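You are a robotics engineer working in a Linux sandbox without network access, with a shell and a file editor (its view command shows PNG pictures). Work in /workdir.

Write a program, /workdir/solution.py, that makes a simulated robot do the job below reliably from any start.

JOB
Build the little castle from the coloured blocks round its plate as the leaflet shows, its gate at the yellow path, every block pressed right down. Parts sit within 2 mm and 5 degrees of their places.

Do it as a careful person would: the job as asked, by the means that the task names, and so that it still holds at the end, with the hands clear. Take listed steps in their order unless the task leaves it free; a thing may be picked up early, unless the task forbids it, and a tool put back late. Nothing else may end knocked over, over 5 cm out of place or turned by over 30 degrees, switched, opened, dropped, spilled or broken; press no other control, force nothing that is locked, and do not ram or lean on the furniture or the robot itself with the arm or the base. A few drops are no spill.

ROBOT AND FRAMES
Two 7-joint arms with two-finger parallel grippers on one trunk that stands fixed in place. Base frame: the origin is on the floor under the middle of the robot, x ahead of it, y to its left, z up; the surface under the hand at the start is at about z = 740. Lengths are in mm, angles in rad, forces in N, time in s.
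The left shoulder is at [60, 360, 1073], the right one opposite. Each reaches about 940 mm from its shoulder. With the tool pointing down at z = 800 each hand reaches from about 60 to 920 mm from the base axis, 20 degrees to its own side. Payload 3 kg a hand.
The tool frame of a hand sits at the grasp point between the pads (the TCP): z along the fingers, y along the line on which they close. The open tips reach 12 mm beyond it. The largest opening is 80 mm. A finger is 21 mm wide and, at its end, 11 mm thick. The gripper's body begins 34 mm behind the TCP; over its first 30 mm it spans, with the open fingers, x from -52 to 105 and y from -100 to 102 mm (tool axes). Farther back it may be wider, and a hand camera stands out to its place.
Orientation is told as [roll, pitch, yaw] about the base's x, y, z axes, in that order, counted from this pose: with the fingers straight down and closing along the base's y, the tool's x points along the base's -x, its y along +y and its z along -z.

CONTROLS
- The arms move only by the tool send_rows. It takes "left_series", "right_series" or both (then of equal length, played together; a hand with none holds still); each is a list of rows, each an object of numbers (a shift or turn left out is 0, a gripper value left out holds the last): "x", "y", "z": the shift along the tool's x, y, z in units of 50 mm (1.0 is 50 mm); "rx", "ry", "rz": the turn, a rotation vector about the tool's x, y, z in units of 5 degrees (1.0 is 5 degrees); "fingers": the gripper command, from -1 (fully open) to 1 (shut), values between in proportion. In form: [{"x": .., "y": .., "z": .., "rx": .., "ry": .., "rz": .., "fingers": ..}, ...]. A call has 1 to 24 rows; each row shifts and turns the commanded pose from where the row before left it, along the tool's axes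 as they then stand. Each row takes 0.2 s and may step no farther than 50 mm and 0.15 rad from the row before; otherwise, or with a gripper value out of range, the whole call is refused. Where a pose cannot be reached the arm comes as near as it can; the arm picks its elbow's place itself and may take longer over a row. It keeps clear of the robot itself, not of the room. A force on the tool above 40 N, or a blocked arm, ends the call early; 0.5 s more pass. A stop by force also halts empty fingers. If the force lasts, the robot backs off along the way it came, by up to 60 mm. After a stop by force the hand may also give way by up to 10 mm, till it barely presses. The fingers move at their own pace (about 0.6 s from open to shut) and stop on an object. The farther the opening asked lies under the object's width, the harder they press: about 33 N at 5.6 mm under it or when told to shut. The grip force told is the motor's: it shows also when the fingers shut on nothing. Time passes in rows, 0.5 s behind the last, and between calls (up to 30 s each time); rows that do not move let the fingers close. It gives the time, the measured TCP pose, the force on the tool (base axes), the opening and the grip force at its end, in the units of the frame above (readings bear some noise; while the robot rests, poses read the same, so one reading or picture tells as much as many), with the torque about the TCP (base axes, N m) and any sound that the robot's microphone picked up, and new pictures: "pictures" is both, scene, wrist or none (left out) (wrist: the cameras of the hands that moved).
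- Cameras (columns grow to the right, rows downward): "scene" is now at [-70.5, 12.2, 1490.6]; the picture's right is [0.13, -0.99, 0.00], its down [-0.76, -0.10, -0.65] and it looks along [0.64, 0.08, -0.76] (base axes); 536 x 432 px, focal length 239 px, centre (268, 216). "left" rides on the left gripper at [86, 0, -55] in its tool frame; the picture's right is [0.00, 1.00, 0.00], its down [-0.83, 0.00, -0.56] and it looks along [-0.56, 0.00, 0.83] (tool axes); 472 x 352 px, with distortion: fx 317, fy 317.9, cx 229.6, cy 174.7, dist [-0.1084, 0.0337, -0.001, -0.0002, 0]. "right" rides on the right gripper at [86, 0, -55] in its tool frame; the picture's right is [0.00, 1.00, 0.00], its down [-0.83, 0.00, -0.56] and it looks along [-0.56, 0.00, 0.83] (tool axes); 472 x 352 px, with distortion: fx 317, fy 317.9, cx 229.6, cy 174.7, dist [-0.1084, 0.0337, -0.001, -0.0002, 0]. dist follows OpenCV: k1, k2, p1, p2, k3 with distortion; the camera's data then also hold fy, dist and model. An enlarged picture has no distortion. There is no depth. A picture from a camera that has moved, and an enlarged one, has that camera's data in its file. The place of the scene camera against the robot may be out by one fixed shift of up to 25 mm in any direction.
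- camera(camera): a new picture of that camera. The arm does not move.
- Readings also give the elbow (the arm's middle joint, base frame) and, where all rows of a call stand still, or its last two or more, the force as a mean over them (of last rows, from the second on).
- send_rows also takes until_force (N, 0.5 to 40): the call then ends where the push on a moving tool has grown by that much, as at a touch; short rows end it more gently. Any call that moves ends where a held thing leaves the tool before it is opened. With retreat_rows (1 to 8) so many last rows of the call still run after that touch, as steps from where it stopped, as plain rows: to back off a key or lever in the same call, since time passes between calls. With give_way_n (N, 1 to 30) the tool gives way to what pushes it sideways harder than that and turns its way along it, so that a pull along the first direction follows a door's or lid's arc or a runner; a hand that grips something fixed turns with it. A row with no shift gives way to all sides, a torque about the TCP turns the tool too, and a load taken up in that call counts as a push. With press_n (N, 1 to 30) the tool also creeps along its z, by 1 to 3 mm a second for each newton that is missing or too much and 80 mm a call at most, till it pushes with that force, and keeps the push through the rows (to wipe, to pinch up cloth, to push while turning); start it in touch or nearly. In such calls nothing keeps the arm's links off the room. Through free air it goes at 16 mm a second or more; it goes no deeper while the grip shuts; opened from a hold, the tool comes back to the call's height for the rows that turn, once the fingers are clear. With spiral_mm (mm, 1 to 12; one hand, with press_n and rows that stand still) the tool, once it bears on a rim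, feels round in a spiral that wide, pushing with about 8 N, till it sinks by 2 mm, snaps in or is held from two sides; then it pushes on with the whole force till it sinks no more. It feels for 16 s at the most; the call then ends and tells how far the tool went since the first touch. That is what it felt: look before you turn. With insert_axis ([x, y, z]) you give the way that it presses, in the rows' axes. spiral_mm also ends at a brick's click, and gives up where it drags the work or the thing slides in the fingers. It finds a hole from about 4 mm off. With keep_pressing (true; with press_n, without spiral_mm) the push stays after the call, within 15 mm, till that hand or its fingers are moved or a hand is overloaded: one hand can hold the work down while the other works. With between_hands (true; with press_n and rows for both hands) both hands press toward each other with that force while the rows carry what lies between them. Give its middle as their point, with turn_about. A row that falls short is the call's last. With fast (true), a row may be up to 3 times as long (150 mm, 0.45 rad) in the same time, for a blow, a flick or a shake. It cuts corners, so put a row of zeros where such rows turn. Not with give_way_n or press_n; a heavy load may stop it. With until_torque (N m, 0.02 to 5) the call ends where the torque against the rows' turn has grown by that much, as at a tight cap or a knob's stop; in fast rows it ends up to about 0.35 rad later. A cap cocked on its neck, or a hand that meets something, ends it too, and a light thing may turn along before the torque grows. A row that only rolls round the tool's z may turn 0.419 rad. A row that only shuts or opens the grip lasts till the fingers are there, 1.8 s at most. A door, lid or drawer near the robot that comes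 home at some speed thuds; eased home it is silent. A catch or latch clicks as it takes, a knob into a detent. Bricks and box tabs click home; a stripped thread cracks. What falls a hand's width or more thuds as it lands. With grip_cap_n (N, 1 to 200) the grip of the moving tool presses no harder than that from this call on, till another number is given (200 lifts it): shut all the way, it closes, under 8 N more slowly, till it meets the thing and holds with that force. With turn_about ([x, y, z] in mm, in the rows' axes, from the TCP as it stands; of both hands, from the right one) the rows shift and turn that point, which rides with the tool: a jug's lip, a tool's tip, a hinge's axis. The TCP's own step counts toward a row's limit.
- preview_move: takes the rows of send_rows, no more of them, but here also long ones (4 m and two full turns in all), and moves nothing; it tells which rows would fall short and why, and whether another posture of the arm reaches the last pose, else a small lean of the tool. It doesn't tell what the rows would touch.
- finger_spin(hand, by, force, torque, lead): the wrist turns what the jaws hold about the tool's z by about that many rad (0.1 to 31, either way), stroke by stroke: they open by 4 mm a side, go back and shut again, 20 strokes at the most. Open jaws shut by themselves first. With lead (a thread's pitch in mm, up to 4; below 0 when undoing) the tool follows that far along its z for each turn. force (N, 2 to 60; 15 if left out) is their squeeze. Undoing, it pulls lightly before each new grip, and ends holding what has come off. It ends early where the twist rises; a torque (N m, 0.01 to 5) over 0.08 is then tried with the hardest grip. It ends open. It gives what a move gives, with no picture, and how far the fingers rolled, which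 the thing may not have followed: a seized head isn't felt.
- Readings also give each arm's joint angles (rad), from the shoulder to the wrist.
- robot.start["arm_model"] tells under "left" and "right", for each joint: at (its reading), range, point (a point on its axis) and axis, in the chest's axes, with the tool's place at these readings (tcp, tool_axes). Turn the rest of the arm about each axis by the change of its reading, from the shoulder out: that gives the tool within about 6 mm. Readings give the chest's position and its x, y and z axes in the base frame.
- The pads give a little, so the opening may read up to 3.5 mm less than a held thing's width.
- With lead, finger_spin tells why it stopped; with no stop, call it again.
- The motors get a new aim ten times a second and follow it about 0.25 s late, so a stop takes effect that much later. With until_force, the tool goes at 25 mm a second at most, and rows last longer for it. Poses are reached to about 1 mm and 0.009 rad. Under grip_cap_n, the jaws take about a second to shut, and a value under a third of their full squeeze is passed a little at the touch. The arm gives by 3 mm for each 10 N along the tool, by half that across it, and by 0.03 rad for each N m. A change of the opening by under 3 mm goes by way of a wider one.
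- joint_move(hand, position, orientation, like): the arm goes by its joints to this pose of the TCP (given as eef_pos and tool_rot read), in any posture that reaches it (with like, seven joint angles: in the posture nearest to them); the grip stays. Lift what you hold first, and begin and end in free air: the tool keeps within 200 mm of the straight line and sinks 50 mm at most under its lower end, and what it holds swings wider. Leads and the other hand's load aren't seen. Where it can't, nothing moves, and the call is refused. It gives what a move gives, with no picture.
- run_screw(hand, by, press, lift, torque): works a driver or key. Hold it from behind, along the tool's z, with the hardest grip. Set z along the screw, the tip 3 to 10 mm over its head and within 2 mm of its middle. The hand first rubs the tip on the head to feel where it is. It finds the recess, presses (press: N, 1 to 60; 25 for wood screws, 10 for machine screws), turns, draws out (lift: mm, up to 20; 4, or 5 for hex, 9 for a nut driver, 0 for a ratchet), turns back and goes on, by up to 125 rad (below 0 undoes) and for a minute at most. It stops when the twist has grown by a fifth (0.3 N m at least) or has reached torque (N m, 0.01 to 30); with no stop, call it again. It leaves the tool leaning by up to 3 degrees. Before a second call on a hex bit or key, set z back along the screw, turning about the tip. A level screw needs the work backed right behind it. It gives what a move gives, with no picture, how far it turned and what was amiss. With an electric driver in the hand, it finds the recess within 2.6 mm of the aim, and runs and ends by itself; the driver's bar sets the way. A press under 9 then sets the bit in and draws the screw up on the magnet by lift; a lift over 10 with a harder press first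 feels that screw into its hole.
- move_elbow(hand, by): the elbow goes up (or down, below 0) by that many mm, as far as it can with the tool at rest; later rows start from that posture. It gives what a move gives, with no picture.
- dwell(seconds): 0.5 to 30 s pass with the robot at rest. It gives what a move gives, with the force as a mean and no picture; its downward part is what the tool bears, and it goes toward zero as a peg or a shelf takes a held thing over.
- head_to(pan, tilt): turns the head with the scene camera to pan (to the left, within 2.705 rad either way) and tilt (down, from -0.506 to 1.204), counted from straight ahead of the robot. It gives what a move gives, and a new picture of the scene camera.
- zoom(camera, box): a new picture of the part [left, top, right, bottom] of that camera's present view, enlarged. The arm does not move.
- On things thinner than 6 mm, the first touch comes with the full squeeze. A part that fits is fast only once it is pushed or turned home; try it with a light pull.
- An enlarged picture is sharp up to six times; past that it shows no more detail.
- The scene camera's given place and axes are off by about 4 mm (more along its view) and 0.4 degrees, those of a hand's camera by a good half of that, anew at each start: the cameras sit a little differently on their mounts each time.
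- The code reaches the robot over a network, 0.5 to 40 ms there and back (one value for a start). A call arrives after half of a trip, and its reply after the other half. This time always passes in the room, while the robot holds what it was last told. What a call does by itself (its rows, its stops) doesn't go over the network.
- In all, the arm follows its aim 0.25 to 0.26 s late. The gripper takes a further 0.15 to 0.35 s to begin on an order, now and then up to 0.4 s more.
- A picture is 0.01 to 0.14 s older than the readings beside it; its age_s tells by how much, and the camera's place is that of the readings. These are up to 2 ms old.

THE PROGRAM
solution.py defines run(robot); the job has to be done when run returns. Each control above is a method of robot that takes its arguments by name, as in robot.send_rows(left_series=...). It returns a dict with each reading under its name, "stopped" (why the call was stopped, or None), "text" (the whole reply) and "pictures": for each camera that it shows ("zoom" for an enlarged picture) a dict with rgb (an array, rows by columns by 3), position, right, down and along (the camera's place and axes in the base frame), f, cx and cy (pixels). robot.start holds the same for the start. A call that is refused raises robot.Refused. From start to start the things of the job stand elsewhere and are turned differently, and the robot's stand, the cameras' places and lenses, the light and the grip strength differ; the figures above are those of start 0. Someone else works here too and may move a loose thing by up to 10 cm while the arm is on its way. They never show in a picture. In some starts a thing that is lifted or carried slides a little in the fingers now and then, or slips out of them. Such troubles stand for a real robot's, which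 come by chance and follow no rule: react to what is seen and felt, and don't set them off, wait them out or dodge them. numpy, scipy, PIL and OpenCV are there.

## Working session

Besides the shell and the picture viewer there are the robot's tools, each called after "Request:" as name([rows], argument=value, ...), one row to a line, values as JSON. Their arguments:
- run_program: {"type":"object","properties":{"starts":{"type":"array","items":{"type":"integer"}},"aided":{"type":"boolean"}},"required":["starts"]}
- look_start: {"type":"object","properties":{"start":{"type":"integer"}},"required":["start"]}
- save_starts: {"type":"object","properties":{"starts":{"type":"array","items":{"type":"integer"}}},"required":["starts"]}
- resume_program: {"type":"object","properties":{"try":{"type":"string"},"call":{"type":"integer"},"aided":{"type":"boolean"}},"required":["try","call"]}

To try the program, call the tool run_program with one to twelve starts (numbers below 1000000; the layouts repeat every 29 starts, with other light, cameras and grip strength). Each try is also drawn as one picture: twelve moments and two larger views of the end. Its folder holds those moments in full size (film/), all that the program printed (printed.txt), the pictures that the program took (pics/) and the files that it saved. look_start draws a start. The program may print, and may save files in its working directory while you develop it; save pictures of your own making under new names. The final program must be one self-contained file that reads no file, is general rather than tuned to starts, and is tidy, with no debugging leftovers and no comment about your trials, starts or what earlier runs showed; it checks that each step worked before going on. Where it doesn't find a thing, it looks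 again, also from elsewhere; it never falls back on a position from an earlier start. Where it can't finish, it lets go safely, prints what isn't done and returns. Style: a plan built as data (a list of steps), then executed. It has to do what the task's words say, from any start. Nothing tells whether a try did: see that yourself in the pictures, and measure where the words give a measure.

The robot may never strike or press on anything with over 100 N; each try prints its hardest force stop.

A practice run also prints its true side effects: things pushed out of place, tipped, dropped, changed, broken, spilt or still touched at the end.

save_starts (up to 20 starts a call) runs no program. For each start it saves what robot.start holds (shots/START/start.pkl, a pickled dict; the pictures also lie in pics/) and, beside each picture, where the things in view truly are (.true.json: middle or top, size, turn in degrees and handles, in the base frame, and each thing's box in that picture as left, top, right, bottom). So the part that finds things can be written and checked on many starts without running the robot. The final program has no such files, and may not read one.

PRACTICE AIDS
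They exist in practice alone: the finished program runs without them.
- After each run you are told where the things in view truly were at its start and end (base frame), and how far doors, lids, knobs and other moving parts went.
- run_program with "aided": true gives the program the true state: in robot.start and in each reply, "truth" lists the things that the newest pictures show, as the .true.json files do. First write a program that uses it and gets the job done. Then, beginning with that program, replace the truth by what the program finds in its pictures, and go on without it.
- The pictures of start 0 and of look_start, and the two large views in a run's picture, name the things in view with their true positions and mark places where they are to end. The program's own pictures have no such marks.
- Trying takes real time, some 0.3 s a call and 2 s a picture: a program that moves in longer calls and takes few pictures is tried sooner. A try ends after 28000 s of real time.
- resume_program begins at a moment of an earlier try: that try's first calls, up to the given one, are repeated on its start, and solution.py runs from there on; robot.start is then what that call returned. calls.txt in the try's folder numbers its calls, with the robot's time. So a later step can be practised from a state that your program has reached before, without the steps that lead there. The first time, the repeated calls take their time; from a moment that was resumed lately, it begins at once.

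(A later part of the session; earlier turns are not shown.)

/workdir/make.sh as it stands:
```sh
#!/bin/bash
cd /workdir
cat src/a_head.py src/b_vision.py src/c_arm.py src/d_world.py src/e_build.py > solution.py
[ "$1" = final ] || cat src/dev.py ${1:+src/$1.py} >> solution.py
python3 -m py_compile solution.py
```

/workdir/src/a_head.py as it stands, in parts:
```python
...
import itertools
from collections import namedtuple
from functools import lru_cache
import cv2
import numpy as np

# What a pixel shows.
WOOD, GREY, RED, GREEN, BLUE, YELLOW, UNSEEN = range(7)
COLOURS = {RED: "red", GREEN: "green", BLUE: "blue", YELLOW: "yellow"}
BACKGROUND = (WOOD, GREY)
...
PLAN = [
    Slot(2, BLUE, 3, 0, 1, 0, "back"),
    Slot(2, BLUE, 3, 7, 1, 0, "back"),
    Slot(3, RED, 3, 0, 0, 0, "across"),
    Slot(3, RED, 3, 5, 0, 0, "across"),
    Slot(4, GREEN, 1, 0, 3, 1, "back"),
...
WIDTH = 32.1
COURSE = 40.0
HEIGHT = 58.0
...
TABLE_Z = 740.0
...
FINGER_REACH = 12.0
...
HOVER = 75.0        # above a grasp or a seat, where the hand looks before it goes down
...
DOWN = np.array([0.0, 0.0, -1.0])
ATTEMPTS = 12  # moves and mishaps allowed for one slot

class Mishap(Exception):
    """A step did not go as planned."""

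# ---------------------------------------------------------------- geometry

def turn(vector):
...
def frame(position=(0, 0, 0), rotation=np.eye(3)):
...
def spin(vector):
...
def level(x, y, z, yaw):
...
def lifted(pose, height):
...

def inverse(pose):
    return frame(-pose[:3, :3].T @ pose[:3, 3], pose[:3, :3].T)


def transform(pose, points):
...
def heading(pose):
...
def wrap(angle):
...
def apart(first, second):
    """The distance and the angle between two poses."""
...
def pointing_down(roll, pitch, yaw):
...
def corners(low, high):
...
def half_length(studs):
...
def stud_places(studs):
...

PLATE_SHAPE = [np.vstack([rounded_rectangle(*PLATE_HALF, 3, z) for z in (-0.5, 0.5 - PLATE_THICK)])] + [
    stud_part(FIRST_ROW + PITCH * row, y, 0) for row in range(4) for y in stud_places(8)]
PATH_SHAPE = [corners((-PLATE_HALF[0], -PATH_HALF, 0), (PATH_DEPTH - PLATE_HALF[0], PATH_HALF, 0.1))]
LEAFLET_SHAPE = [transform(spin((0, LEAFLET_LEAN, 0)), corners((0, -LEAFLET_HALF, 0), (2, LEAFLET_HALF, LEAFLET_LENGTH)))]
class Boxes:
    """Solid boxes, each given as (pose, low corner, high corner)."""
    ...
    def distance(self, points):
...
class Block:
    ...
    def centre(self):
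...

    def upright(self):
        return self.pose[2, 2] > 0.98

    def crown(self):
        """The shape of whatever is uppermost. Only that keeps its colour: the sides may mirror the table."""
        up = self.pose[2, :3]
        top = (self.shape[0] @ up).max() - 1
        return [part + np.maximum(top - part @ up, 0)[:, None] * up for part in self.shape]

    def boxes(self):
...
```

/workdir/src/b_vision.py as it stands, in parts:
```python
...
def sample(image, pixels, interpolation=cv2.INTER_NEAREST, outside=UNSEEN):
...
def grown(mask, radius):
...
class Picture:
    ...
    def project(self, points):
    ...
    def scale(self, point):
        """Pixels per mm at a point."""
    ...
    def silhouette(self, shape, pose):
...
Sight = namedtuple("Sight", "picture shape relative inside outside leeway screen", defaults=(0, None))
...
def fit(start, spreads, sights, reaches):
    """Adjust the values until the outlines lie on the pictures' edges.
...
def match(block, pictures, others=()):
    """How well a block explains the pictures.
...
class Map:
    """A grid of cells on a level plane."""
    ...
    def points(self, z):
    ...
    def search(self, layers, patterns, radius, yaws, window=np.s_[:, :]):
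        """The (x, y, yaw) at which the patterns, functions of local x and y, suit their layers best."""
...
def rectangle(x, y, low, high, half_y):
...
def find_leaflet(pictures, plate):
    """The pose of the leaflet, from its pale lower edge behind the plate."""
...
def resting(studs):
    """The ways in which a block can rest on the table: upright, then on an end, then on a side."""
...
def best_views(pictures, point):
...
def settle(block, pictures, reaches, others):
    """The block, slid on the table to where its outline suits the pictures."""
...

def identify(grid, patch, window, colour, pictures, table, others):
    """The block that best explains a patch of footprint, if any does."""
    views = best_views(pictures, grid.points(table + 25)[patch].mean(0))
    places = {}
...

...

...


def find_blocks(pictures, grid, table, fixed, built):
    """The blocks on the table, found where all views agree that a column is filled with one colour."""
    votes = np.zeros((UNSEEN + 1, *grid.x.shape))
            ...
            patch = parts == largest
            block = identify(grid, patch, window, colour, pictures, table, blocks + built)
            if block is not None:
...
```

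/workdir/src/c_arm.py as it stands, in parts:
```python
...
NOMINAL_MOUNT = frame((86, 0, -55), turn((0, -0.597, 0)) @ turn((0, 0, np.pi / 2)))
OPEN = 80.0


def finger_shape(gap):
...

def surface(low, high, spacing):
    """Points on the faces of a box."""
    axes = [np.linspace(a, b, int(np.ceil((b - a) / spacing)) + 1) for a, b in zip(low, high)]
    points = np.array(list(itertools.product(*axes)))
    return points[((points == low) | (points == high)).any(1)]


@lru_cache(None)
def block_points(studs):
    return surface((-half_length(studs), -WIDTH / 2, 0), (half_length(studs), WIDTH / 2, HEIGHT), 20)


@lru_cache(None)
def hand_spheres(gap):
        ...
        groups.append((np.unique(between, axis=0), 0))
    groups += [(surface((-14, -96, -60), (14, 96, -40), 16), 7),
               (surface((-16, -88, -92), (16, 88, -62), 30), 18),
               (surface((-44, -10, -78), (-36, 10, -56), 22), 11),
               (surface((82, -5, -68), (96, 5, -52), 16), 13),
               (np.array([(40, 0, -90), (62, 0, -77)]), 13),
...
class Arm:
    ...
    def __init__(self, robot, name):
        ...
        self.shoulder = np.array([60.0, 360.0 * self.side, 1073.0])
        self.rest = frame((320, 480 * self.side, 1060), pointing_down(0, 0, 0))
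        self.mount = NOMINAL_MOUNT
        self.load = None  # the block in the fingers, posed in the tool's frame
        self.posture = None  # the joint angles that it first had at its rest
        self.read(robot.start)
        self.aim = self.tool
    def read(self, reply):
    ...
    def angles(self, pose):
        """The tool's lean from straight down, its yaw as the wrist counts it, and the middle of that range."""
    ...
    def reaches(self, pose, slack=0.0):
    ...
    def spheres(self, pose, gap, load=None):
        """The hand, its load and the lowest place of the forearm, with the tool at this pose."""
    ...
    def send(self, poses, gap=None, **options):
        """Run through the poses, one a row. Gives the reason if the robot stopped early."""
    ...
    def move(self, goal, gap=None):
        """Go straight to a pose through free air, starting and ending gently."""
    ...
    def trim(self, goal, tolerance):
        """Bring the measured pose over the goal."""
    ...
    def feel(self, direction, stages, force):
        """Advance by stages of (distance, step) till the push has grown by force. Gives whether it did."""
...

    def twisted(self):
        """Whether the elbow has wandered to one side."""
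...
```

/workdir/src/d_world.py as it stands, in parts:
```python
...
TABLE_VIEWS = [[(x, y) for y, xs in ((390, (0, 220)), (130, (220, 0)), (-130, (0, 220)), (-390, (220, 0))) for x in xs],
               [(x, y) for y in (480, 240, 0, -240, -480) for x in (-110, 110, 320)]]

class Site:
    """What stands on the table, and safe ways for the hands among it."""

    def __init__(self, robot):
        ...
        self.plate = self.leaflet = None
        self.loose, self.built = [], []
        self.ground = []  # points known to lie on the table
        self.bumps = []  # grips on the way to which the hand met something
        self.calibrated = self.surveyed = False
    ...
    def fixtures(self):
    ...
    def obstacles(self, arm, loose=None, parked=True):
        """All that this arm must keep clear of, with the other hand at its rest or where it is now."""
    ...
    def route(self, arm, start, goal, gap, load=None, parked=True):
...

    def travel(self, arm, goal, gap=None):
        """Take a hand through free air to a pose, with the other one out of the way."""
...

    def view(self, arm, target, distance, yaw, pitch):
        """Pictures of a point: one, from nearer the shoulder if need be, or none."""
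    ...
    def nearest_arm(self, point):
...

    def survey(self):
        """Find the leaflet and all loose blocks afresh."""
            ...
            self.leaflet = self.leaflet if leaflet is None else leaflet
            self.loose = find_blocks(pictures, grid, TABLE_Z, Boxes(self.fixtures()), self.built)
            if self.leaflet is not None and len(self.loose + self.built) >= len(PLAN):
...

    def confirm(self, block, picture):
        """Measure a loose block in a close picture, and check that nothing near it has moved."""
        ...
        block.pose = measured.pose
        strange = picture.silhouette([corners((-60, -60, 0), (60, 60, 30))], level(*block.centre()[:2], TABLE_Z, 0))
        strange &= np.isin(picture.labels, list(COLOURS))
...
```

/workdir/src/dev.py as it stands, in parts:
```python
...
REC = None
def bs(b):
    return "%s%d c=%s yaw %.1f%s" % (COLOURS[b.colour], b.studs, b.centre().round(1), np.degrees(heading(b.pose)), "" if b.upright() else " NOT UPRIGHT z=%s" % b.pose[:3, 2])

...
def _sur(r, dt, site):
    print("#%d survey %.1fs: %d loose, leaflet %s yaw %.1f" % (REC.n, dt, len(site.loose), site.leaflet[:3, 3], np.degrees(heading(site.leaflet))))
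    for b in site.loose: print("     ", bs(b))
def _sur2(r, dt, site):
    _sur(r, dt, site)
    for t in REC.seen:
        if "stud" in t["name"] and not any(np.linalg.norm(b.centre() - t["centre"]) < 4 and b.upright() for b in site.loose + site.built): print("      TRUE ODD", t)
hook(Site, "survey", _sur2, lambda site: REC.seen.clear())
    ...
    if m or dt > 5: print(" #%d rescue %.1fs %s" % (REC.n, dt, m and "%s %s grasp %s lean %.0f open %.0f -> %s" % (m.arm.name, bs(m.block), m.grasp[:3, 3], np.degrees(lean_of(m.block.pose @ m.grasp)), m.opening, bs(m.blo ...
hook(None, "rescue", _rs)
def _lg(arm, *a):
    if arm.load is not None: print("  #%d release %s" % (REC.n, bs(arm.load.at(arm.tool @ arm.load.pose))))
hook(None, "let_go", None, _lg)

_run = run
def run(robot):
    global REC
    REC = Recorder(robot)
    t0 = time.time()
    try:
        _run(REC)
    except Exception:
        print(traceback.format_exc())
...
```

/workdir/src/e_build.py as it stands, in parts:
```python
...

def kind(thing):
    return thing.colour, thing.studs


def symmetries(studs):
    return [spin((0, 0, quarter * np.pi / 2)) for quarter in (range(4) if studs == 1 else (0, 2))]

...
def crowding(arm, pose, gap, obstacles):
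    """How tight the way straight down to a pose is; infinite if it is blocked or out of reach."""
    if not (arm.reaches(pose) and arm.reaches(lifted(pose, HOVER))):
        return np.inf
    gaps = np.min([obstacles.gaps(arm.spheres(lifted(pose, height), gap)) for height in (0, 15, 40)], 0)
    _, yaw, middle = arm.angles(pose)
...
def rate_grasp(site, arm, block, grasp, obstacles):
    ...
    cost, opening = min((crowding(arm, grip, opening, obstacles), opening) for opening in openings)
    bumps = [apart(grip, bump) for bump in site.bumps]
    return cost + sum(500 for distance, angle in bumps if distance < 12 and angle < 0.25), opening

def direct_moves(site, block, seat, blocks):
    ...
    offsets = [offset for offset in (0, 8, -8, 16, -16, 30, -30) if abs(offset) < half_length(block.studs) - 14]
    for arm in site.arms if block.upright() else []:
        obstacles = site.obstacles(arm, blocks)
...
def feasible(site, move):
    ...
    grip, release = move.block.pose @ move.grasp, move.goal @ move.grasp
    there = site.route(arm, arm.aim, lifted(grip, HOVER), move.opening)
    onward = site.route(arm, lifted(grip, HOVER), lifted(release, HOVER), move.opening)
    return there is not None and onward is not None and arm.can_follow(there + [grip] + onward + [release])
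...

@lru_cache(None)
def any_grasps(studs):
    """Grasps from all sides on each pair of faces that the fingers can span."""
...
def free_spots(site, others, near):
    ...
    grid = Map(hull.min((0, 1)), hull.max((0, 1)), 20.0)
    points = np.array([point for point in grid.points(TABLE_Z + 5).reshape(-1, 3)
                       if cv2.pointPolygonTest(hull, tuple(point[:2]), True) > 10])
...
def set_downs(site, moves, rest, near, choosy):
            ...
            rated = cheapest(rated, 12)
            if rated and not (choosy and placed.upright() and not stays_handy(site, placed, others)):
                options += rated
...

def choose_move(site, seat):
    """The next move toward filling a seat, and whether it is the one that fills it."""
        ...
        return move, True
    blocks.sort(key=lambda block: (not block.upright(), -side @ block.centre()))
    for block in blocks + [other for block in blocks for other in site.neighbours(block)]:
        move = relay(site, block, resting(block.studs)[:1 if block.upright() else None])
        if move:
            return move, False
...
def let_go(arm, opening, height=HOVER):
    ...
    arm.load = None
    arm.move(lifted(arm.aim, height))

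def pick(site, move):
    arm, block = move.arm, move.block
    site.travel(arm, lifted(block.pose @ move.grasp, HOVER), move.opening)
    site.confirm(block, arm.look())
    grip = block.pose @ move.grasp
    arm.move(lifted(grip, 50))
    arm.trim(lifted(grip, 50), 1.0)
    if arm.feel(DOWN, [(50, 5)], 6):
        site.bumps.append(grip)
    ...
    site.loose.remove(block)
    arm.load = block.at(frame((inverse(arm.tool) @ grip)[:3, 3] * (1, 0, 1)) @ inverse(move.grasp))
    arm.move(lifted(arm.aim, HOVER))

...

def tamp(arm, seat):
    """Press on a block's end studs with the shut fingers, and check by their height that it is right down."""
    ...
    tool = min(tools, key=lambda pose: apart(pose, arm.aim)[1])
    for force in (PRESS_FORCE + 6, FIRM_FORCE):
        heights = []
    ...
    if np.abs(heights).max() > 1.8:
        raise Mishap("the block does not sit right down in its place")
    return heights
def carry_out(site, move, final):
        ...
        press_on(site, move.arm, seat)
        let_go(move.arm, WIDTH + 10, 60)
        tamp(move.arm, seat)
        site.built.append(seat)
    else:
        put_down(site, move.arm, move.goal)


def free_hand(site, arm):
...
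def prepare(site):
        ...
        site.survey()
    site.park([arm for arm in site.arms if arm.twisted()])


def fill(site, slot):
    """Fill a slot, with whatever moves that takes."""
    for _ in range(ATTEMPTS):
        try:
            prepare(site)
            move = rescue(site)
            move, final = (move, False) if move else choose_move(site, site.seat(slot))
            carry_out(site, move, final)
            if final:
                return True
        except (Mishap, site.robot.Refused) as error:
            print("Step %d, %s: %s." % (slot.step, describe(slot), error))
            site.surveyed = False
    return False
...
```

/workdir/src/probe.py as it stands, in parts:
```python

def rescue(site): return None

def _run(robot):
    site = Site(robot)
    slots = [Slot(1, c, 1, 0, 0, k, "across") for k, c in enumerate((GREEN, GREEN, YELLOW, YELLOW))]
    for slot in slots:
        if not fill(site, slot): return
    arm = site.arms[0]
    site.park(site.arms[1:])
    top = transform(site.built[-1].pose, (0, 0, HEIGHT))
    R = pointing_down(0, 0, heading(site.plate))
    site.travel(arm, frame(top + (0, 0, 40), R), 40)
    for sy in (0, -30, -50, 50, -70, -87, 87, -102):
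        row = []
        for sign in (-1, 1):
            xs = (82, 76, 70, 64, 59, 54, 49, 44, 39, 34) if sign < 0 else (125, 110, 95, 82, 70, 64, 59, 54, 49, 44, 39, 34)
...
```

```bash
cd /workdir; cp -r src tmp/src_v2; python3 - <<'EOF'
import re
def sub(path, old, new, count=1):
    s=open(path).read()
    assert s.count(old)>=1, (path, old)
    if count==1: assert s.count(old)==1, (path, old, s.count(old))
    open(path,'w').write(s.replace(old,new))
A,B,C,D,E=['src/%s.py'%n for n in('a_head','b_vision','c_arm','d_world','e_build')]
sub(C,'''    groups += [(surface((-14, -96, -60), (14, 96, -40), 16), 7),
               (surface((-16, -88, -92), (16, 88, -62), 30), 18),
               (surface((-44, -10, -78), (-36, 10, -56), 22), 11),
''','''    groups += [(surface((-30, -94, -42), (30, 94, -42), 16), 8),
               (surface((-39, -88, -60), (35, 88, -60), 26), 14),
               (surface((-35, -82, -86), (33, 82, -86), 34), 20),
               (surface((-45, -14, -53), (-45, 14, -53), 14), 9),
''')
sub(C,'''        self.rest = frame((320, 480 * self.side, 1060), pointing_down(0, 0, 0))''','''        self.rest = frame((320, 480 * self.side, ALOFT), pointing_down(0, 0, 0))''')
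sub(C,'''OPEN = 80.0
''','''OPEN = 80.0
ALOFT = 1070.0  # at this height a hand near its shoulder is far from all on the table
''')
sub(C,'''        self.posture = None  # the joint angles that it first had at its rest
''','')
s=open(C).read()
s=s[:s.index('    def twisted(self):')]+'''    def twist(self):
        """How far the elbow has wandered to one side."""
        return abs(self.joints[2])

    def aloft(self, goal):
        """A pose high up between the shoulder and the goal, where the arm may swing freely."""
        outward = (goal[:3, 3] - self.shoulder)[:2]
        x, y = self.shoulder[:2] + outward * min(480 / np.linalg.norm(outward), 1)
        return frame((x, y, ALOFT), pointing_down(0, 0, self.angles(goal)[1]))

    def untwist(self):
        """With the hand aloft, bring the elbow back over the line from the shoulder to the hand."""
        outward = self.aim[:3, 3] - self.shoulder
        azimuth, yaw = np.arctan2(outward[1], outward[0]), self.angles(self.aim)[1]
        like = [-self.side * azimuth, -0.6, 0, 2.6, 0, 1.1, self.side * (yaw - azimuth)]
        reply = self.robot.joint_move(hand=self.name, position=self.aim[:3, 3].tolist(),
                                      orientation=[0, 0, float(wrap(yaw))], like=[float(angle) for angle in like])
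        self.read(reply)
        self.aim = self.tool
        if reply["stopped"]:
            raise Mishap(reply["stopped"])
'''
open(C,'w').write(s)
s=open(D).read()
a=s.index('    def travel(self'); b=s.index('    def view(self')
s=s[:a]+'''    def follow_route(self, arm, goal, gap):
        stations = self.route(arm, arm.aim, goal, max(arm.gap, gap or 0), arm.load, parked=False)
        if stations is None:
            raise Mishap("no clear way for the %s hand" % arm.name)
        for station in stations:
            arm.move(station, gap)

    def travel(self, arm, goal, gap=None):
        """Take a hand through free air to a pose, with the other one out of the way and the elbow up."""
        self.park([other for other in self.arms if other is not arm])
        self.follow_route(arm, goal, gap)
        if arm.twist() > 0.9:
            self.follow_route(arm, arm.aloft(goal), gap)
            arm.untwist()
            self.follow_route(arm, goal, gap)

    def park(self, arms):
        for arm in arms:
            if apart(arm.aim, arm.rest)[0] > 10:
                self.follow_route(arm, arm.rest, OPEN if arm.load is None else None)
                if arm.twist() > 0.15:
                    arm.untwist()

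'''+s[b:]
open(D,'w').write(s)
sub(D,'''        self.loose, self.built = [], []
''','''        self.loose, self.built = [], []
        self.placed = None  # a block that has been let go on its studs, but not yet checked
''')
sub(D,"find_blocks(pictures, grid, TABLE_Z, Boxes","find_blocks(pictures, grid, Boxes")
sub(B,"def find_blocks(pictures, grid, table, fixed, built)","def find_blocks(pictures, grid, fixed, built)")
sub(B,"colour, pictures, table, others)","colour, pictures, others)")
sub(B,"colour, pictures, table, blocks + built)","colour, pictures, blocks + built)")
sub(B,"grid.points(table +","grid.points(TABLE_Z +",0)
sub(E,'''    bumps = [apart(grip, bump) for bump in site.bumps]
    return cost + sum(500 for distance, angle in bumps if distance < 12 and angle < 0.25), opening''',
'''    bumps = sum(distance < 12 and angle < 0.25 for distance, angle in (apart(grip, bump) for bump in site.bumps))
    return cost + 500 * bumps if bumps < 2 else np.inf, opening''')
EOF
cat tmp/plan.py
```

```text
from off import *
import sys, json
ORDER=[(BLUE,3),(BLUE,3),(RED,3),(RED,3),(YELLOW,2),(YELLOW,2),(GREEN,1),(GREEN,1),(GREEN,2),(GREEN,2),(RED,4),(BLUE,2),(BLUE,2),(YELLOW,1),(YELLOW,1),(YELLOW,2),(RED,1)]
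class Rb:
    Refused=KeyError
    def __init__(s,n): s.start=pickle.load(open(f'/workdir/shots/{n}/start.pkl','rb'))
    def preview_move(s,**k): return {'text':''}
def make(n):
    r=Rb(n); site=Site(r)
    th=json.load(open(f'/workdir/shots/{n}/pics/000_scene.true.json'))['things']
    site.loose=[Block(c,k,level(*t['centre'][:2],740,np.radians(t['yaw']))) for (c,k),t in zip(ORDER,th)]
    p=spot_plate(Picture(r.start['pictures']['scene']),(200,-700),(950,700))
    if p is None: return None
    x=round((p[0,3]-488.3)/50)*50+488.3; y=round((p[1,3]+10)/50)*50-10
    site.plate=level(x,y,749,0); site.leaflet=level(x+312,y,742,0); site.rough=p
    site.ground=[b.centre()[:2] for b in site.loose]
    for a in site.arms: a.aim=a.tool=a.rest
    site.park=lambda arms:[setattr(a,'aim',a.rest) for a in arms]
    return site
def mingap(site,m):
    ob=site.obstacles(m.arm); pose=m.block.pose@m.grasp
    g=np.min([ob.gaps(m.arm.spheres(lifted(pose,h),m.opening)) for h in (0,15,40)],0)
    return g.min()
if __name__=='__main__':
  for n in map(int,sys.argv[1].split(',')):
    site=make(n)
    if site is None: print(n,'no plate'); continue
    out=[]; t0=time.time(); gaps=[]
    for slot in PLAN[:-1]:
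        for k in range(6):
            t=time.time()
            try:
                m=raw('rescue')(site); tag='rescue'
                m,final=(m,False) if m else raw('choose_move')(site,site.seat(slot))
            except Mishap as e:
                out.append(f'FAIL {describe(slot)} {e}'); m=None; break
            g=mingap(site,m); gaps.append(g)
            site.loose.remove(m.block); m.arm.aim=lifted(m.goal@m.grasp,75)
            if final: site.built.append(m.block.at(m.goal)); break
            site.loose.append(m.block.at(m.goal))
            out.append(f"{slot.step}:{COLOURS[m.block.colour]}{m.block.studs}@{transform(inverse(site.plate),m.block.centre())[:2].round()} lean {np.degrees(lean_of(m.block.pose@m.grasp)):.0f} gap {g:.0f} {time.time()-t:.0f}s")
        if m is None: break
    print(n,site.plate[:2,3],site.rough[:2,3],f'{time.time()-t0:.0f}s gaps',np.sort(gaps)[:4].round(1),' | '.join(out),flush=True)
```

```bash
cd /workdir; cat > tmp/ed.py <<'EOF'
A,B,C,D,E=['/workdir/src/%s.py'%n for n in('a_head','b_vision','c_arm','d_world','e_build')]
DEV='/workdir/src/dev.py'
def sub(path, old, new, count=1):
    s=open(path).read()
    assert s.count(old)>=1, (path, old)
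    if count==1: assert s.count(old)==1, (path, old, s.count(old))
    open(path,'w').write(s.replace(old,new))
def cut(path, start, end, new):
    s=open(path).read()
    a=s.index(start); b=s.index(end,a) if end else len(s)
    open(path,'w').write(s[:a]+new+s[b:])
EOF
cd tmp; python3 - <<'EOF'
from ed import *
sub(C,'''        self.aim = self.tool
        if reply["stopped"]:
            raise Mishap(reply["stopped"])
''','''        if reply["stopped"]:
            self.aim = self.tool
            raise Mishap(reply["stopped"])
''')
sub(A,"ATTEMPTS = 12 ","ATTEMPTS = 20 ")
sub(D,"        self.placed = None  # a block that has been let go on its studs, but not yet checked\n","")
# ---- blocks
sub(A,'''        """The shape of whatever is uppermost. Only that keeps its colour: the sides may mirror the table."""
        up = self.pose[2, :3]
''','''        """The shape of whatever is uppermost. Only that keeps its colour: the sides may mirror the table."""
        up = np.sign(self.pose[2, :3]) * np.eye(3)[np.abs(self.pose[2, :3]).argmax()]
''')
sub(A,'''    def upright(self):
        return self.pose[2, 2] > 0.98
''','''    def standing(self):
        """Whether it stands upright on the table."""
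        return self.pose[2, 2] > 0.999 and abs(self.pose[2, 3] - TABLE_Z) < 1
''')
sub(A,'''def inverse(pose):''','''def way_in(tool):
    """The steepest way down that keeps the pads in their planes."""
    way = DOWN + tool[2, 1] * tool[:3, 1]
    return way / np.linalg.norm(way)


def backed(tool, distance):
    return frame(-distance * way_in(tool)) @ tool


def inverse(pose):''')
sub(A,'''PLATE_SHAPE = [''','''def surface(low, high, spacing):
    """Points on the faces of a box."""
    axes = [np.linspace(a, b, int(np.ceil((b - a) / spacing)) + 1) for a, b in zip(low, high)]
    points = np.array(list(itertools.product(*axes)))
    return points[((points == low) | (points == high)).any(1)]


@lru_cache(None)
def block_points(studs):
    return surface((-half_length(studs), -WIDTH / 2, 0), (half_length(studs), WIDTH / 2, HEIGHT), 20)


PLATE_SHAPE = [''')
cut(C,"def surface(","@lru_cache(None)\ndef hand_spheres","")
cut(B,"def identify(","def find_blocks(",'''def identify(grid, patch, window, colour, pictures, others):
    """The upright block that best explains a patch of footprint, if any does."""
    views = best_views(pictures, grid.points(TABLE_Z + 25)[patch].mean(0))
    trials = []
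    for studs in sorted({slot.studs for slot in PLAN if slot.colour == colour}):
        def footprint(x, y, half=half_length(studs)):
            return rectangle(x, y, -half, half, WIDTH / 2)

        x, y, yaw = grid.search([2.0 * patch - 1], [footprint], 72, np.radians(np.arange(0, 180, 7.5)), window)
        for offset in np.radians((0, 30, 60) if studs == 1 else (0,)):
            block = settle(Block(colour, studs, level(x, y, TABLE_Z, yaw + offset)), views, (8, 6, 4, 3, 2), others)
            trials.append((match(block, views, others), block))
    agreement, block = max(trials, key=lambda trial: trial[0].gain)
    return block if agreement.fill > 0.8 and agreement.spill < 0.5 and agreement.seen > 600 else None


''')
sub(B,'"""The blocks on the table, found where','"""The blocks that stand on the table, found where')
open(B,'a').write('''

def unexplained(picture, known):
    """A picture's labels without what the known things, each a (shape, pose, colours), account for."""
    hidden = grown(np.isin(picture.labels, list(COLOURS)), 2) & (picture.labels <= GREY)
    for shape, pose, colours in known:
        hidden |= grown(picture.silhouette(shape, pose), 3) & np.isin(picture.labels, [*colours, *BACKGROUND])
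    return np.where(hidden, UNSEEN, picture.labels).astype(np.uint8)


def evidence(grid, heights, colour, pictures, known):
    """For each cell at each height, the votes for an unknown thing of that colour, less those against it."""
    worth = np.zeros(UNSEEN + 1, np.float32)
    worth[colour], worth[list(BACKGROUND)] = 1, -2
    votes = np.zeros((*grid.x.shape, len(heights)), np.float32)
    for picture in pictures:
        image = worth[unexplained(picture, known)]
        for layer, height in enumerate(heights):
            votes[..., layer] += sample(image, picture.project(grid.points(height)), outside=0)
    return votes


def spot_stray(grid, colour, pictures, known):
    """Roughly where an unknown thing of this colour lies, at whatever height; None if nowhere."""
    heights = np.arange(TABLE_Z + 4, TABLE_Z + 260, grid.cell)
    votes = uniform_filter(evidence(grid, heights, colour, pictures, known), round(20 / grid.cell))
    best = np.unravel_index(votes.argmax(), votes.shape)
    if votes[best] < 0.6:
        return None
    parts = label(votes > 0.6 * votes[best])[0]
    cells = np.argwhere(parts == parts[best]).mean(0)
    return np.r_[grid.low, heights[0]] + grid.cell * cells


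def rough_poses(studs, point, colour, pictures, known, fixed):
    """Poses, all different, in which a block lies best within what the pictures show near a point."""
    grid = Map(point[:2] - 130, point[:2] + 130, 4.0)
    heights = point[2] + np.arange(-130, 130, grid.cell)
    votes = evidence(grid, heights, colour, pictures, known)
    for layer, height in enumerate(heights):
        votes[..., layer][fixed.distance(grid.points(height).reshape(-1, 3)).reshape(grid.x.shape) < 0] = -len(pictures)
    votes = uniform_filter(votes, 2)
    half = half_length(studs) - 3
    body = np.vstack([surface((-half, -13, 3), (half, 13, COURSE - 3), 13)]
                     + [surface((x - 6, -6, HEIGHT - 6), (x + 6, 6, HEIGHT - 6), 12) for x in stud_places(studs)])
    body = body - (0, 0, HEIGHT / 2)
    rotations = Rotation.random(4000, random_state=0).as_matrix()
    cells = np.round(body @ rotations.transpose(0, 2, 1) / grid.cell + 32.5).astype(int)
    shifts = np.array(list(itertools.product(range(-6, 7, 2), repeat=3)))
    strides = np.array([votes.shape[1] * votes.shape[2], votes.shape[2], 1])
    indices = cells @ strides
    scores = np.array([votes.ravel()[indices + shift].mean(1) for shift in shifts @ strides])
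    chosen = []
    for index in np.argsort(-scores.max(0)):
        if all(np.abs(np.diag(rotations[index].T @ other[:3, :3])).min() < 0.93 for other in chosen):
            chosen.append(frame(point + grid.cell * shifts[scores[:, index].argmax()], rotations[index]))
            if len(chosen) == 6:
                break
    return [pose @ spin((flip, 0, 0)) @ frame((0, 0, -HEIGHT / 2)) for pose in chosen for flip in (0, np.pi)]


def floating(pose, pivot):
    """Poses reached by any shift and any turn about pivot."""
    return lambda values: frame(pivot + values[:3], turn(values[3:])) @ frame(-pivot) @ pose


def fit_stray(colour, sizes, point, pictures, known, fixed, others):
    """The block, lying anyhow, that best explains the pictures of a point; None if none does."""
    screen = Boxes([box for other in others for box in other.boxes()]) if others else None
    outside = [label for label in (*BACKGROUND, *COLOURS) if label != colour]
    maps = [unexplained(picture, known) for picture in pictures]

    def refined(block, reaches):
        pose_of = floating(block.pose, block.centre())
        sights = [Sight(picture, block.shape, lambda values, view=inverse(picture.camera): view @ pose_of(values),
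                        [colour], outside, 0, screen) for picture in pictures]
        return block.at(pose_of(fit(np.zeros(6), (5, 5, 5, 0.15, 0.15, 0.15), sights, reaches)[0]))

    def gain(block):
        total = 0.0
        for picture, labels in zip(pictures, maps):
            inside = labels[picture.silhouette(block.shape, block.pose)]
            total += ((inside == colour).sum() - (inside <= GREY).sum()) / picture.scale(point) ** 2
        return total

    trials = [refined(Block(colour, studs, pose), (9, 7, 5, 3))
              for studs in sizes for pose in rough_poses(studs, point, colour, pictures, known, fixed)]
    block = max((refined(block, (4, 3, 2, 2)) for block in sorted(trials, key=gain)[-4:]), key=gain)
    for rest in resting(block.studs):
        if rest[2, :3] @ block.pose[2, :3] > 0.99 and abs(block.at(rest).centre()[2] - block.centre()[2]) < 3.5:
            pose = level(0, 0, 0, heading(block.pose @ inverse(rest))) @ rest
            block = block.at(frame((block.centre() - block.at(pose).centre()) * (1, 1, 0)) @ pose)
            block = settle(block, pictures, (3, 2), others)
    agreement = match(block, pictures, others)
    return block if agreement.fill > 0.8 and agreement.seen > 600 else None
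''')
sub(A,"import numpy as np\n","import numpy as np\nfrom scipy import ndimage\nfrom scipy.spatial.transform import Rotation\n")
sub(B,"uniform_filter(","ndimage.uniform_filter(",0)
sub(B,"parts = label(votes","parts = ndimage.label(votes")
sub(A,"from collections import namedtuple","from collections import Counter, namedtuple")
sub(A,'''# ---------------------------------------------------------------- geometry
''','''def kind(thing):
    return thing.colour, thing.studs


# ---------------------------------------------------------------- geometry
''')
cut(E,"def kind(thing)","def symmetries","")
# ---- site
cut(D,"    def survey(self):","    def confirm(",'''    def missing(self):
        """How many blocks of each kind are neither built in nor known to be loose."""
        return Counter(map(kind, PLAN)) - Counter(map(kind, self.loose + self.built))

    def known(self, blocks):
        """All that has a colour, for telling it from what is unknown."""
        return [(PATH_SHAPE, self.plate, [YELLOW]), (LEAFLET_SHAPE, self.leaflet, COLOURS)] + [
            (block.shape, block.pose, [block.colour]) for block in blocks]

    def survey(self):
        """Find the leaflet and all loose blocks afresh."""
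        pictures = []
        region = self.plate[:2, 3] - (280, 680), self.plate[:2, 3] + (480, 680)
        for places in TABLE_VIEWS:
            for x, y in places:
                target = transform(self.plate, (x, y, 0))
                pictures += self.view(self.nearest_arm(target), target, 450, heading(self.plate), 0.55)
            leaflet = find_leaflet(pictures, self.plate)
            self.leaflet = self.leaflet if leaflet is None else leaflet
            if self.leaflet is not None:
                self.loose = find_blocks(pictures, Map(*region, 3.0), Boxes(self.fixtures()), self.built)
                self.find_strays(pictures, Map(*region, 6.0))
                if not self.missing():
                    break
        if self.leaflet is None:
            raise Mishap("the leaflet is not to be seen")
        self.ground += [block.centre()[:2] for block in self.loose if block.standing()]
        self.surveyed = True

    def doubtful(self, pictures):
        """The loose blocks that suit the pictures poorly, or of whose kind there are too many."""
        wanted = Counter(map(kind, PLAN)) - Counter(map(kind, self.built))
        flaws = {}
        for block in self.loose:
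            others = [other for other in self.loose + self.built if other is not block]
            agreement = match(block, best_views(pictures, block.centre()), others)
            flaws[block] = 1 - agreement.fill + agreement.spill
        doubtful = []
        for block in sorted(self.loose, key=flaws.get):
            wanted[kind(block)] -= 1
            if flaws[block] > 0.05 or wanted[kind(block)] < 0:
                doubtful.append(block)
        return doubtful

    def find_strays(self, pictures, grid):
        """Look closely at whatever isn't plainly a block that stands on the table."""
        doubtful = self.doubtful(pictures)
        self.loose = [block for block in self.loose if block not in doubtful]
        for colour, _ in list(self.missing().elements()):
            others = self.loose + self.built
            point = spot_stray(grid, colour, pictures, self.known(others))
            if point is None:
                continue
            arm = self.nearest_arm(point)
            middle = arm.angles(frame(point, pointing_down(0, 0, 0)))[2]
            close = [picture for yaw, pitch in STRAY_VIEWS for picture in (
                self.view(arm, point, 280, middle + yaw, pitch) or self.view(arm, point, 380, middle + yaw, pitch + 0.2))]
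            close += best_views(pictures, point)[:max(4 - len(close), 0)]
            nearer = spot_stray(Map(point[:2] - 90, point[:2] + 90, 4.0), colour, close, self.known(others))
            sizes = [studs for other, studs in self.missing() if other == colour]
            solids = Boxes(self.fixtures()[:2] + [box for other in others for box in other.boxes()])
            block = fit_stray(colour, sizes, point if nearer is None else nearer, close, self.known(others), solids, others)
            self.loose += [] if block is None else [block]

''')
sub(D,'''

class Site:''','''
# Views of a block that has fallen: yaw from the middle of the wrist's range, pitch.
STRAY_VIEWS = [(-2.4, -0.15), (-1.2, -0.15), (0.0, -0.15), (0.6, 0.55), (1.2, -0.15), (2.4, -0.15)]


class Site:''')
cut(D,"        strange = picture.silhouette(",None,'''        around = picture.silhouette([corners((-60, -60, -25), (60, 60, 0))], frame(block.centre()))
        strange = np.isin(unexplained(picture, self.known(others + [block]), 5 * picture.scale(block.centre())), list(COLOURS))
        if (strange & around).sum() > 200 * picture.scale(block.centre()) ** 2:
            raise Mishap("something has been moved near the block")
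''')
sub(B,"def unexplained(picture, known):","def unexplained(picture, known, margin=3):")
sub(B,"grown(picture.silhouette(shape, pose), 3)","grown(picture.silhouette(shape, pose), margin)")
# ---- build
sub(E,'''    if not (arm.reaches(pose) and arm.reaches(lifted(pose, HOVER))):
        return np.inf
    gaps = np.min([obstacles.gaps(arm.spheres(lifted(pose, height), gap)) for height in (0, 15, 40)], 0)''',
'''    if not (arm.reaches(pose) and arm.reaches(backed(pose, HOVER))):
        return np.inf
    gaps = np.min([obstacles.gaps(arm.spheres(backed(pose, height), gap)) for height in (0, 15, 40)], 0)''')
sub(E,"How tight the way straight down to a pose is","How tight the way down to a pose is")
sub(E,"for arm in site.arms if block.upright() else []:","for arm in site.arms if block.standing() else []:")
sub(E,"site.route(arm, arm.aim, lifted(grip, HOVER), move.opening)","site.route(arm, arm.aim, backed(grip, HOVER), move.opening)")
sub(E,"site.route(arm, lifted(grip, HOVER), lifted(release","site.route(arm, backed(grip, HOVER), lifted(release")
sub(E,"placed.upright()","placed.standing()")
cut(E,"def rescue(site):","def choose_move(",'''def rescue(site):
    """A move that stands a fallen block up, or takes one away from where the growing castle would hem it in."""
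    plate = Boxes(site.fixtures()[1:2])
    for block in site.loose:
        move = None
        if not block.standing():
            move = relay(site, block, resting(block.studs))
        elif plate.distance(block.centre()[None])[0] < 110 and not stays_handy(site, block, []):
            move = relay(site, block, resting(block.studs)[:1])
        if move:
            return move
    return None


''')
sub(E,'''    blocks.sort(key=lambda block: (not block.upright(), -side @ block.centre()))
''','''    blocks.sort(key=lambda block: -side @ block.centre())
''')
sub(E,'''        move = relay(site, block, resting(block.studs)[:1 if block.upright() else None])
''','''        move = relay(site, block, resting(block.studs)[:1]) if block.standing() else None
''')
sub(E,"    arm.move(lifted(arm.aim, height))","    arm.move(backed(arm.aim, height))")
sub(E,"site.travel(arm, lifted(block.pose @ move.grasp, HOVER), move.opening)","site.travel(arm, backed(block.pose @ move.grasp, HOVER), move.opening)")
sub(E,'''    arm.move(lifted(grip, 50))
    arm.trim(lifted(grip, 50), 1.0)
    if arm.feel(DOWN, [(50, 5)], 6):''','''    arm.move(backed(grip, 50))
    arm.trim(backed(grip, 50), 1.0)
    if arm.feel(way_in(grip), [(50, 5)], 6):''')
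sub(E,'''inverse(move.grasp))
    arm.move(lifted(arm.aim, HOVER))''','''inverse(move.grasp))
    arm.move(backed(arm.aim, HOVER))''')
cut(E,"def tamp(arm, seat):","    for force in (PRESS",'''def tamp(site):
    """Press on the newest block's end studs with the shut fingers, and check by their height that it is right down."""
    seat = site.built[-1]
    tools = [seat.pose @ symmetry @ frame((0, 0, HEIGHT + FINGER_REACH), pointing_down(0, 0, 0))
             for symmetry in symmetries(seat.studs)]
    arm, tool = min(itertools.product(site.arms, tools), key=lambda pair: (
        not pair[0].reaches(pair[1], 6), np.dot(apart(pair[0].aim, pair[1]), (1, 100))))
    if apart(arm.aim, tool)[0] > 60:
        site.travel(arm, lifted(tool, 45))
''')
sub(E,'''        raise Mishap("the block does not sit right down in its place")''','''        site.built.pop()
        raise Mishap("the block does not sit right down in its place")''')
sub(E,'''        let_go(move.arm, WIDTH + 10, 60)
        tamp(move.arm, seat)
        site.built.append(seat)
    else:
        put_down(site, move.arm, move.goal)
''','''        site.built.append(seat)
        let_go(move.arm, WIDTH + 10, 60)
    else:
        put_down(site, move.arm, move.goal)
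''')
sub(E,"    site.park([arm for arm in site.arms if arm.twisted()])\n","")
cut(E,"def fill(site, slot):","        except (Mishap",'''def fill(site, slot):
    """Fill the next slot, with whatever moves that takes."""
    before = len(site.built)
    for _ in range(ATTEMPTS):
        try:
            prepare(site)
            if len(site.built) == before:
                move = rescue(site)
                carry_out(site, *((move, False) if move else choose_move(site, site.seat(slot))))
            if len(site.built) > before:
                tamp(site)
                return True
''')
cut(E,"def run(robot):",None,'''def run(robot):
    site = Site(robot)
    undone = list(itertools.dropwhile(lambda slot: fill(site, slot), PLAN))
    clear_hands(site)
    for slot in undone:
        print("Not done: step %d, %s." % (slot.step, describe(slot)))
''')
sub(DEV,'"" if b.upright() else " NOT UPRIGHT z=%s" % b.pose[:3, 2]','"" if b.pose[2, 2] > 0.999 else " tilt %.0f z=%s" % (np.degrees(np.arccos(b.pose[2, 2])), b.pose[:3, 2])')
sub(DEV," < 4 and b.upright() for"," < 4 and b.pose[2, 2] > 0.99 for")
sub(DEV,'hook(None, "rescue", _rs)','''hook(None, "rescue", _rs)
hook(Site, "doubtful", lambda r, dt, *a: r and print("   doubtful:", [bs(b) for b in r]))
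hook(None, "spot_stray", lambda r, dt, g, c, *a: print("   #%d spot %s %.1fs %s" % (REC.n, COLOURS[c], dt, r)))
hook(None, "fit_stray", lambda r, dt, c, sizes, pt, pics, *a: print("   #%d stray %.1fs %d views %s" % (REC.n, dt, len(pics), r and bs(r) + vs_truth(r))))''')
sub(DEV,'''    for b in site.loose: print("     ", bs(b))''','''    for b in site.loose:
        if not site.built or not b.standing(): print("     ", bs(b))''')
EOF
cd ..; cat > src/dropper.py <<'EOF'

_press_on = press_on
_drops = {"n": 0, "done": set()}
def press_on(site, arm, seat):
    rng = _drops.setdefault("rng", np.random.default_rng(int(abs(REC.start["left_eef_pos"][0] * 1000 + REC.start["right_eef_pos"][1] * 77))))
    k = len(site.built)
    if k not in _drops["done"] and rng.random() < DROP_P:
        _drops["done"].add(k)
        tool = seat.pose @ inverse(arm.load.pose)
        top = max([b.pose[2, 3] + HEIGHT for b in site.built] + [800])
        for _ in range(20):
            at = transform(site.plate, (rng.uniform(-60, 130), rng.uniform(-190, 190), 0))
            goal = frame((at[0], at[1], top + 60 + rng.uniform(0, 30)), tool[:3, :3])
            if arm.reaches(goal): break
        site.travel(arm, goal)
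        way = (tool[:3, 3] - goal[:3, 3]) * (1, 1, 0)
        print("  #%d DROP %s%d at %s (plate %s)" % (REC.n, COLOURS[seat.colour], seat.studs, goal[:3, 3], transform(inverse(site.plate), goal[:3, 3])))
        arm.send([frame(way / np.linalg.norm(way) * d) @ goal for d in (15, 35, 55, 70)], OPEN)
        arm.load = None
        raise Mishap("dropped")
    _drops["done"].add(k)
    return _press_on(site, arm, seat)
DROP_P = 0.4
EOF
./make.sh; cd tmp; sed -i 's/for slot in PLAN\[:-1\]/for slot in PLAN[:-1]/; s/for k in range(6)/for k in range(12)/' plan.py; cat t3.py
```

```text
from off import *
import os
def truth(n):
    seen={}
    for f in glob.glob(f'/workdir/shots/{n}/pics/*.true.json'):
        for t in json.load(open(f))['things']:
            if 'block' in t['name']: seen[tuple(t['centre'])]=t
    return list(seen.values())
def data(n):
    sh=files(f'014_start{n}'); pl,m=calib_files(sh,PLATES[n])
    return pl,[pic(s,m) for s in sh]
def site_for(pl,leaf):
    s=Site.__new__(Site); s.plate=pl; s.leaflet=leaf; s.built=[]; s.loose=[]; return s
if __name__=='__main__':
  if len(sys.argv)>2:
    om=S.match
    def mm(b,p,o=()):
        r=om(b,p,o); print('      try',bs(b),len(p),np.round(r,2)); return r
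    S.match=mm
  for n in map(int,sys.argv[1].split(',')):
    pl,ps=data(n); ps=ps[9:]
    t=time.time(); leaf=find_leaflet(ps,pl); t1=time.time()
    s=site_for(pl,leaf)
    grid=Map(pl[:2,3]-(280,680),pl[:2,3]+(480,680),3.0)
    bl=find_blocks(ps,grid,TABLE_Z,Boxes(s.fixtures()),[])
    print(n,'leaflet',leaf[:3,3],np.degrees(heading(leaf)).round(1),'found',len(bl),'%.1f %.1f s'%(t1-t,time.time()-t1))
    worst=0
    for t in truth(n):
        b=min(bl,key=lambda b:np.linalg.norm(b.centre()-t['centre'])); d=np.linalg.norm(b.centre()-t['centre'])
        per=90 if b.studs==1 else 180
        dy=(np.degrees(heading(b.pose))-t['yaw']+per/2)%per-per/2
        if d>3.8 or abs(dy)>4 or round(t['size'][0]/33)!=b.studs or not b.upright(): print('   BAD',t['name'],t['centre'],t['yaw'],'->',bs(b),round(d,1))
        else: worst=max(worst,d)
    print('   worst',round(worst,1))
```

```bash
cd /workdir/tmp; cat > t13.py <<'EOF'
from off import *
from t3 import site_for
def first(run):
    log=load(run); pl,m=calib(log); sh=shots(log)
    return log,pl,m,sh
if __name__=='__main__':
  for run in sys.argv[1:]:
    log,pl,m,sh=first(run)
    ps=[pic(s,m) for s in sh[9:17]]
    leaf=find_leaflet(ps,pl); s=site_for(pl,leaf)
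    grid=Map(pl[:2,3]-(280,680),pl[:2,3]+(480,680),3.0)
    t=time.time(); s.loose=find_blocks(ps,grid,Boxes(s.fixtures()),[])
    fl=[]
    for b in s.loose:
        a=match(b,best_views(ps,b.centre()),[o for o in s.loose if o is not b]); fl.append(1-a.fill+a.spill)
    print(run,len(s.loose),dict(s.missing()),np.sort(fl)[::-1][:5].round(3),'%.1fs'%(time.time()-t),flush=True)
    g=Map(pl[:2,3]-(280,680),pl[:2,3]+(480,680),6.0); t=time.time()
    print('   phantom',[raw('spot_stray')(g,c,ps,s.known(s.loose)) for c in COLOURS],'%.1fs'%(time.time()-t))
EOF
(python3 t13.py 016_start{0,1,2,3,5,8} > p1.txt 2>&1 &  python3 t13.py 016_start{10,11,12,15,17,18} > p2.txt 2>&1; wait); cat p1.txt p2.txt
```

```text
016_start0 17 {} [0.02 0.01 0.01 0.01 0.  ] 17.6s
   phantom [None, None, None, array([696.22, -82.17, 746.  ])] 8.5s
016_start1 17 {} [0.06 0.01 0.   0.   0.  ] 16.3s
   phantom [None, None, None, None] 7.9s
016_start2 17 {} [0.01 0.   0.   0.   0.  ] 14.1s
   phantom [None, None, None, array([605.71, 163.08, 745.5 ])] 5.3s
016_start3 17 {} [0.03 0.02 0.   0.   0.  ] 16.7s
   phantom [None, None, None, None] 6.6s
016_start5 17 {} [0.01 0.01 0.01 0.   0.  ] 13.8s
   phantom [None, None, None, array([ 614.34, -278.5 ,  748.  ])] 5.9s
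016_start8 17 {} [0.01 0.   0.   0.   0.  ] 16.2s
   phantom [None, None, None, array([ 490.3 , -541.09,  746.4 ])] 5.4s
016_start10 17 {} [0.01 0.   0.   0.   0.  ] 16.8s
   phantom [None, None, None, array([ 808.4 , -275.71,  755.37])] 7.2s
016_start11 17 {} [0.04 0.01 0.   0.   0.  ] 15.3s
   phantom [None, None, None, array([647.9 , 196.31, 747.6 ])] 6.3s
016_start12 17 {} [0.05 0.02 0.02 0.   0.  ] 16.0s
   phantom [None, None, None, array([740.32,  79.26, 747.33])] 6.4s
016_start15 17 {} [0.07 0.01 0.01 0.   0.  ] 14.3s
   phantom [None, None, None, array([643.96, 189.91, 752.33])] 7.1s
016_start17 17 {} [0.04 0.01 0.   0.   0.  ] 15.0s
   phantom [None, None, None, None] 6.4s
016_start18 17 {} [0.01 0.   0.   0.   0.  ] 14.8s
   phantom [None, None, None, array([506.27, 199.1 , 748.8 ])] 7.1s
```

```bash
cd /workdir/tmp; python3 - <<'EOF'
from ed import *
sub(B,'''    votes = ndimage.uniform_filter(evidence(grid, heights, colour, pictures, known), round(20 / grid.cell))
''','''    votes = evidence(grid, heights, colour, pictures, known)
    votes = ndimage.uniform_filter(votes, int(12 // grid.cell) * 2 + 1, mode="constant", cval=-1)
''')
sub(D,"flaws[block] > 0.05","flaws[block] > 0.1")
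sub(D,'''            self.loose += [] if block is None else [block]
''','''            self.loose += [] if block is None else [block]
        for block in doubtful:
            if self.missing()[kind(block)] and not any(
                    other.colour == block.colour and np.linalg.norm(other.centre() - block.centre()) < 30
                    for other in self.loose):
                self.loose.append(block)
''')
EOF
cd ..; ./make.sh; cd tmp; cat > t14.py <<'EOF'
from t13 import *
def votes(g,c,ps,known):
    h=np.arange(TABLE_Z + 4, TABLE_Z + 260, g.cell)
    v=ndimage.uniform_filter(evidence(g,h,c,ps,known),int(12//g.cell)*2+1,mode='constant',cval=-1); return round(float(v.max()),2)
for run in sys.argv[1:]:
    log,pl,m,sh=first(run)
    ps=[pic(s,m) for s in sh[9:17]]
    leaf=find_leaflet(ps,pl); s=site_for(pl,leaf)
    s.loose=find_blocks(ps,Map(pl[:2,3]-(280,680),pl[:2,3]+(480,680),3.0),Boxes(s.fixtures()),[])
    g=Map(pl[:2,3]-(280,680),pl[:2,3]+(480,680),6.0)
    print(run,'phantom',votes(g,YELLOW,ps,s.known(s.loose)))
    for b in s.loose[::3]:
        others=[o for o in s.loose if o is not b]; kn=s.known(others)
        t=time.time(); p=raw('spot_stray')(g,b.colour,ps,kn); t1=time.time()
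        if p is None: print('  none',bs(b),votes(g,b.colour,ps,kn)); continue
        v=best_views(ps,p)
        f=raw('fit_stray')(b.colour,[b.studs],p,v,kn,Boxes(s.fixtures()[:2]+[x for o in others for x in o.boxes()]),others)
        print('  ',bs(b),votes(g,b.colour,ps,kn),(p-b.centre()).round(),len(v),'->',f and bs(f),'%.0f %.0fs'%(t1-t,time.time()-t1),flush=True)
EOF
(python3 t14.py 016_start0 > p1.txt 2>&1 &  python3 t14.py 016_start10 > p2.txt 2>&1; wait); cat p1.txt p2.txt
```

```text
016_start0 phantom 0.19
   red4 c=[ 729.9 -186.   769. ] yaw 113.5 4.02 [-12.  10.  11.] 4 -> red4 c=[ 729.9 -186.   769. ] yaw 113.5 1 6s
   red1 c=[ 620.9 -265.3  769. ] yaw 110.9 3.26 [-0.  1. -1.] 4 -> red1 c=[ 623.2 -264.5  756.8] yaw 21.2 tilt 175 z=[ 0.08  0.06 -1.  ] 2 4s
   green1 c=[702.6 -70.7 769. ] yaw 104.3 3.94 [-1. -0.  1.] 4 -> green1 c=[702.6 -70.7 769. ] yaw -75.8 1 5s
   blue3 c=[ 706.2 -397.8  769. ] yaw 136.8 2.88 [-16.  14.   5.] 3 -> blue3 c=[ 705.  -396.7  777.3] yaw 136.9 tilt 8 z=[-0.14 -0.01  0.99] 1 5s
   yellow2 c=[743.3 102.5 769. ] yaw 81.8 3.66 [-2.  1. -3.] 2 -> yellow2 c=[743.3 102.5 769. ] yaw -98.2 2 4s
   yellow1 c=[608.9 -96.  769. ] yaw 162.1 5.57 [ 1.  1. -0.] 4 -> yellow1 c=[609. -96. 769.] yaw -108.8 1 4s
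016_start10 phantom 0.53
   red4 c=[ 760.4 -245.8  769. ] yaw 100.3 4.89 [-4. -1. 16.] 4 -> red4 c=[ 760.4 -245.8  769. ] yaw -79.7 2 6s
   red1 c=[ 684.  -434.7  769. ] yaw 167.6 3.84 [1. 0. 1.] 4 -> red1 c=[ 684.  -434.7  769. ] yaw -12.3 2 6s
   green1 c=[ 822.3 -275.3  769. ] yaw 175.0 4.05 [1. 0. 0.] 4 -> green1 c=[ 827.8 -277.1  760.8] yaw -7.7 tilt 163 z=[ 0.29 -0.06 -0.95] 1 4s
   blue3 c=[ 697.2 -568.3  769. ] yaw 99.4 3.13 [-2. 10.  1.] 2 -> blue3 c=[ 697.2 -568.3  769. ] yaw -80.6 2 5s
   yellow2 c=[807.1  82.2 769. ] yaw -0.3 4.95 [-3.  1. -1.] 4 -> yellow2 c=[807.2  82.2 769. ] yaw -0.4 1 5s
   yellow1 c=[ 691.3 -287.3  769. ] yaw 83.2 5.71 [ 1. -0. -0.] 4 -> yellow1 c=[ 691.2 -287.3  769. ] yaw -97.7 1 4s
```

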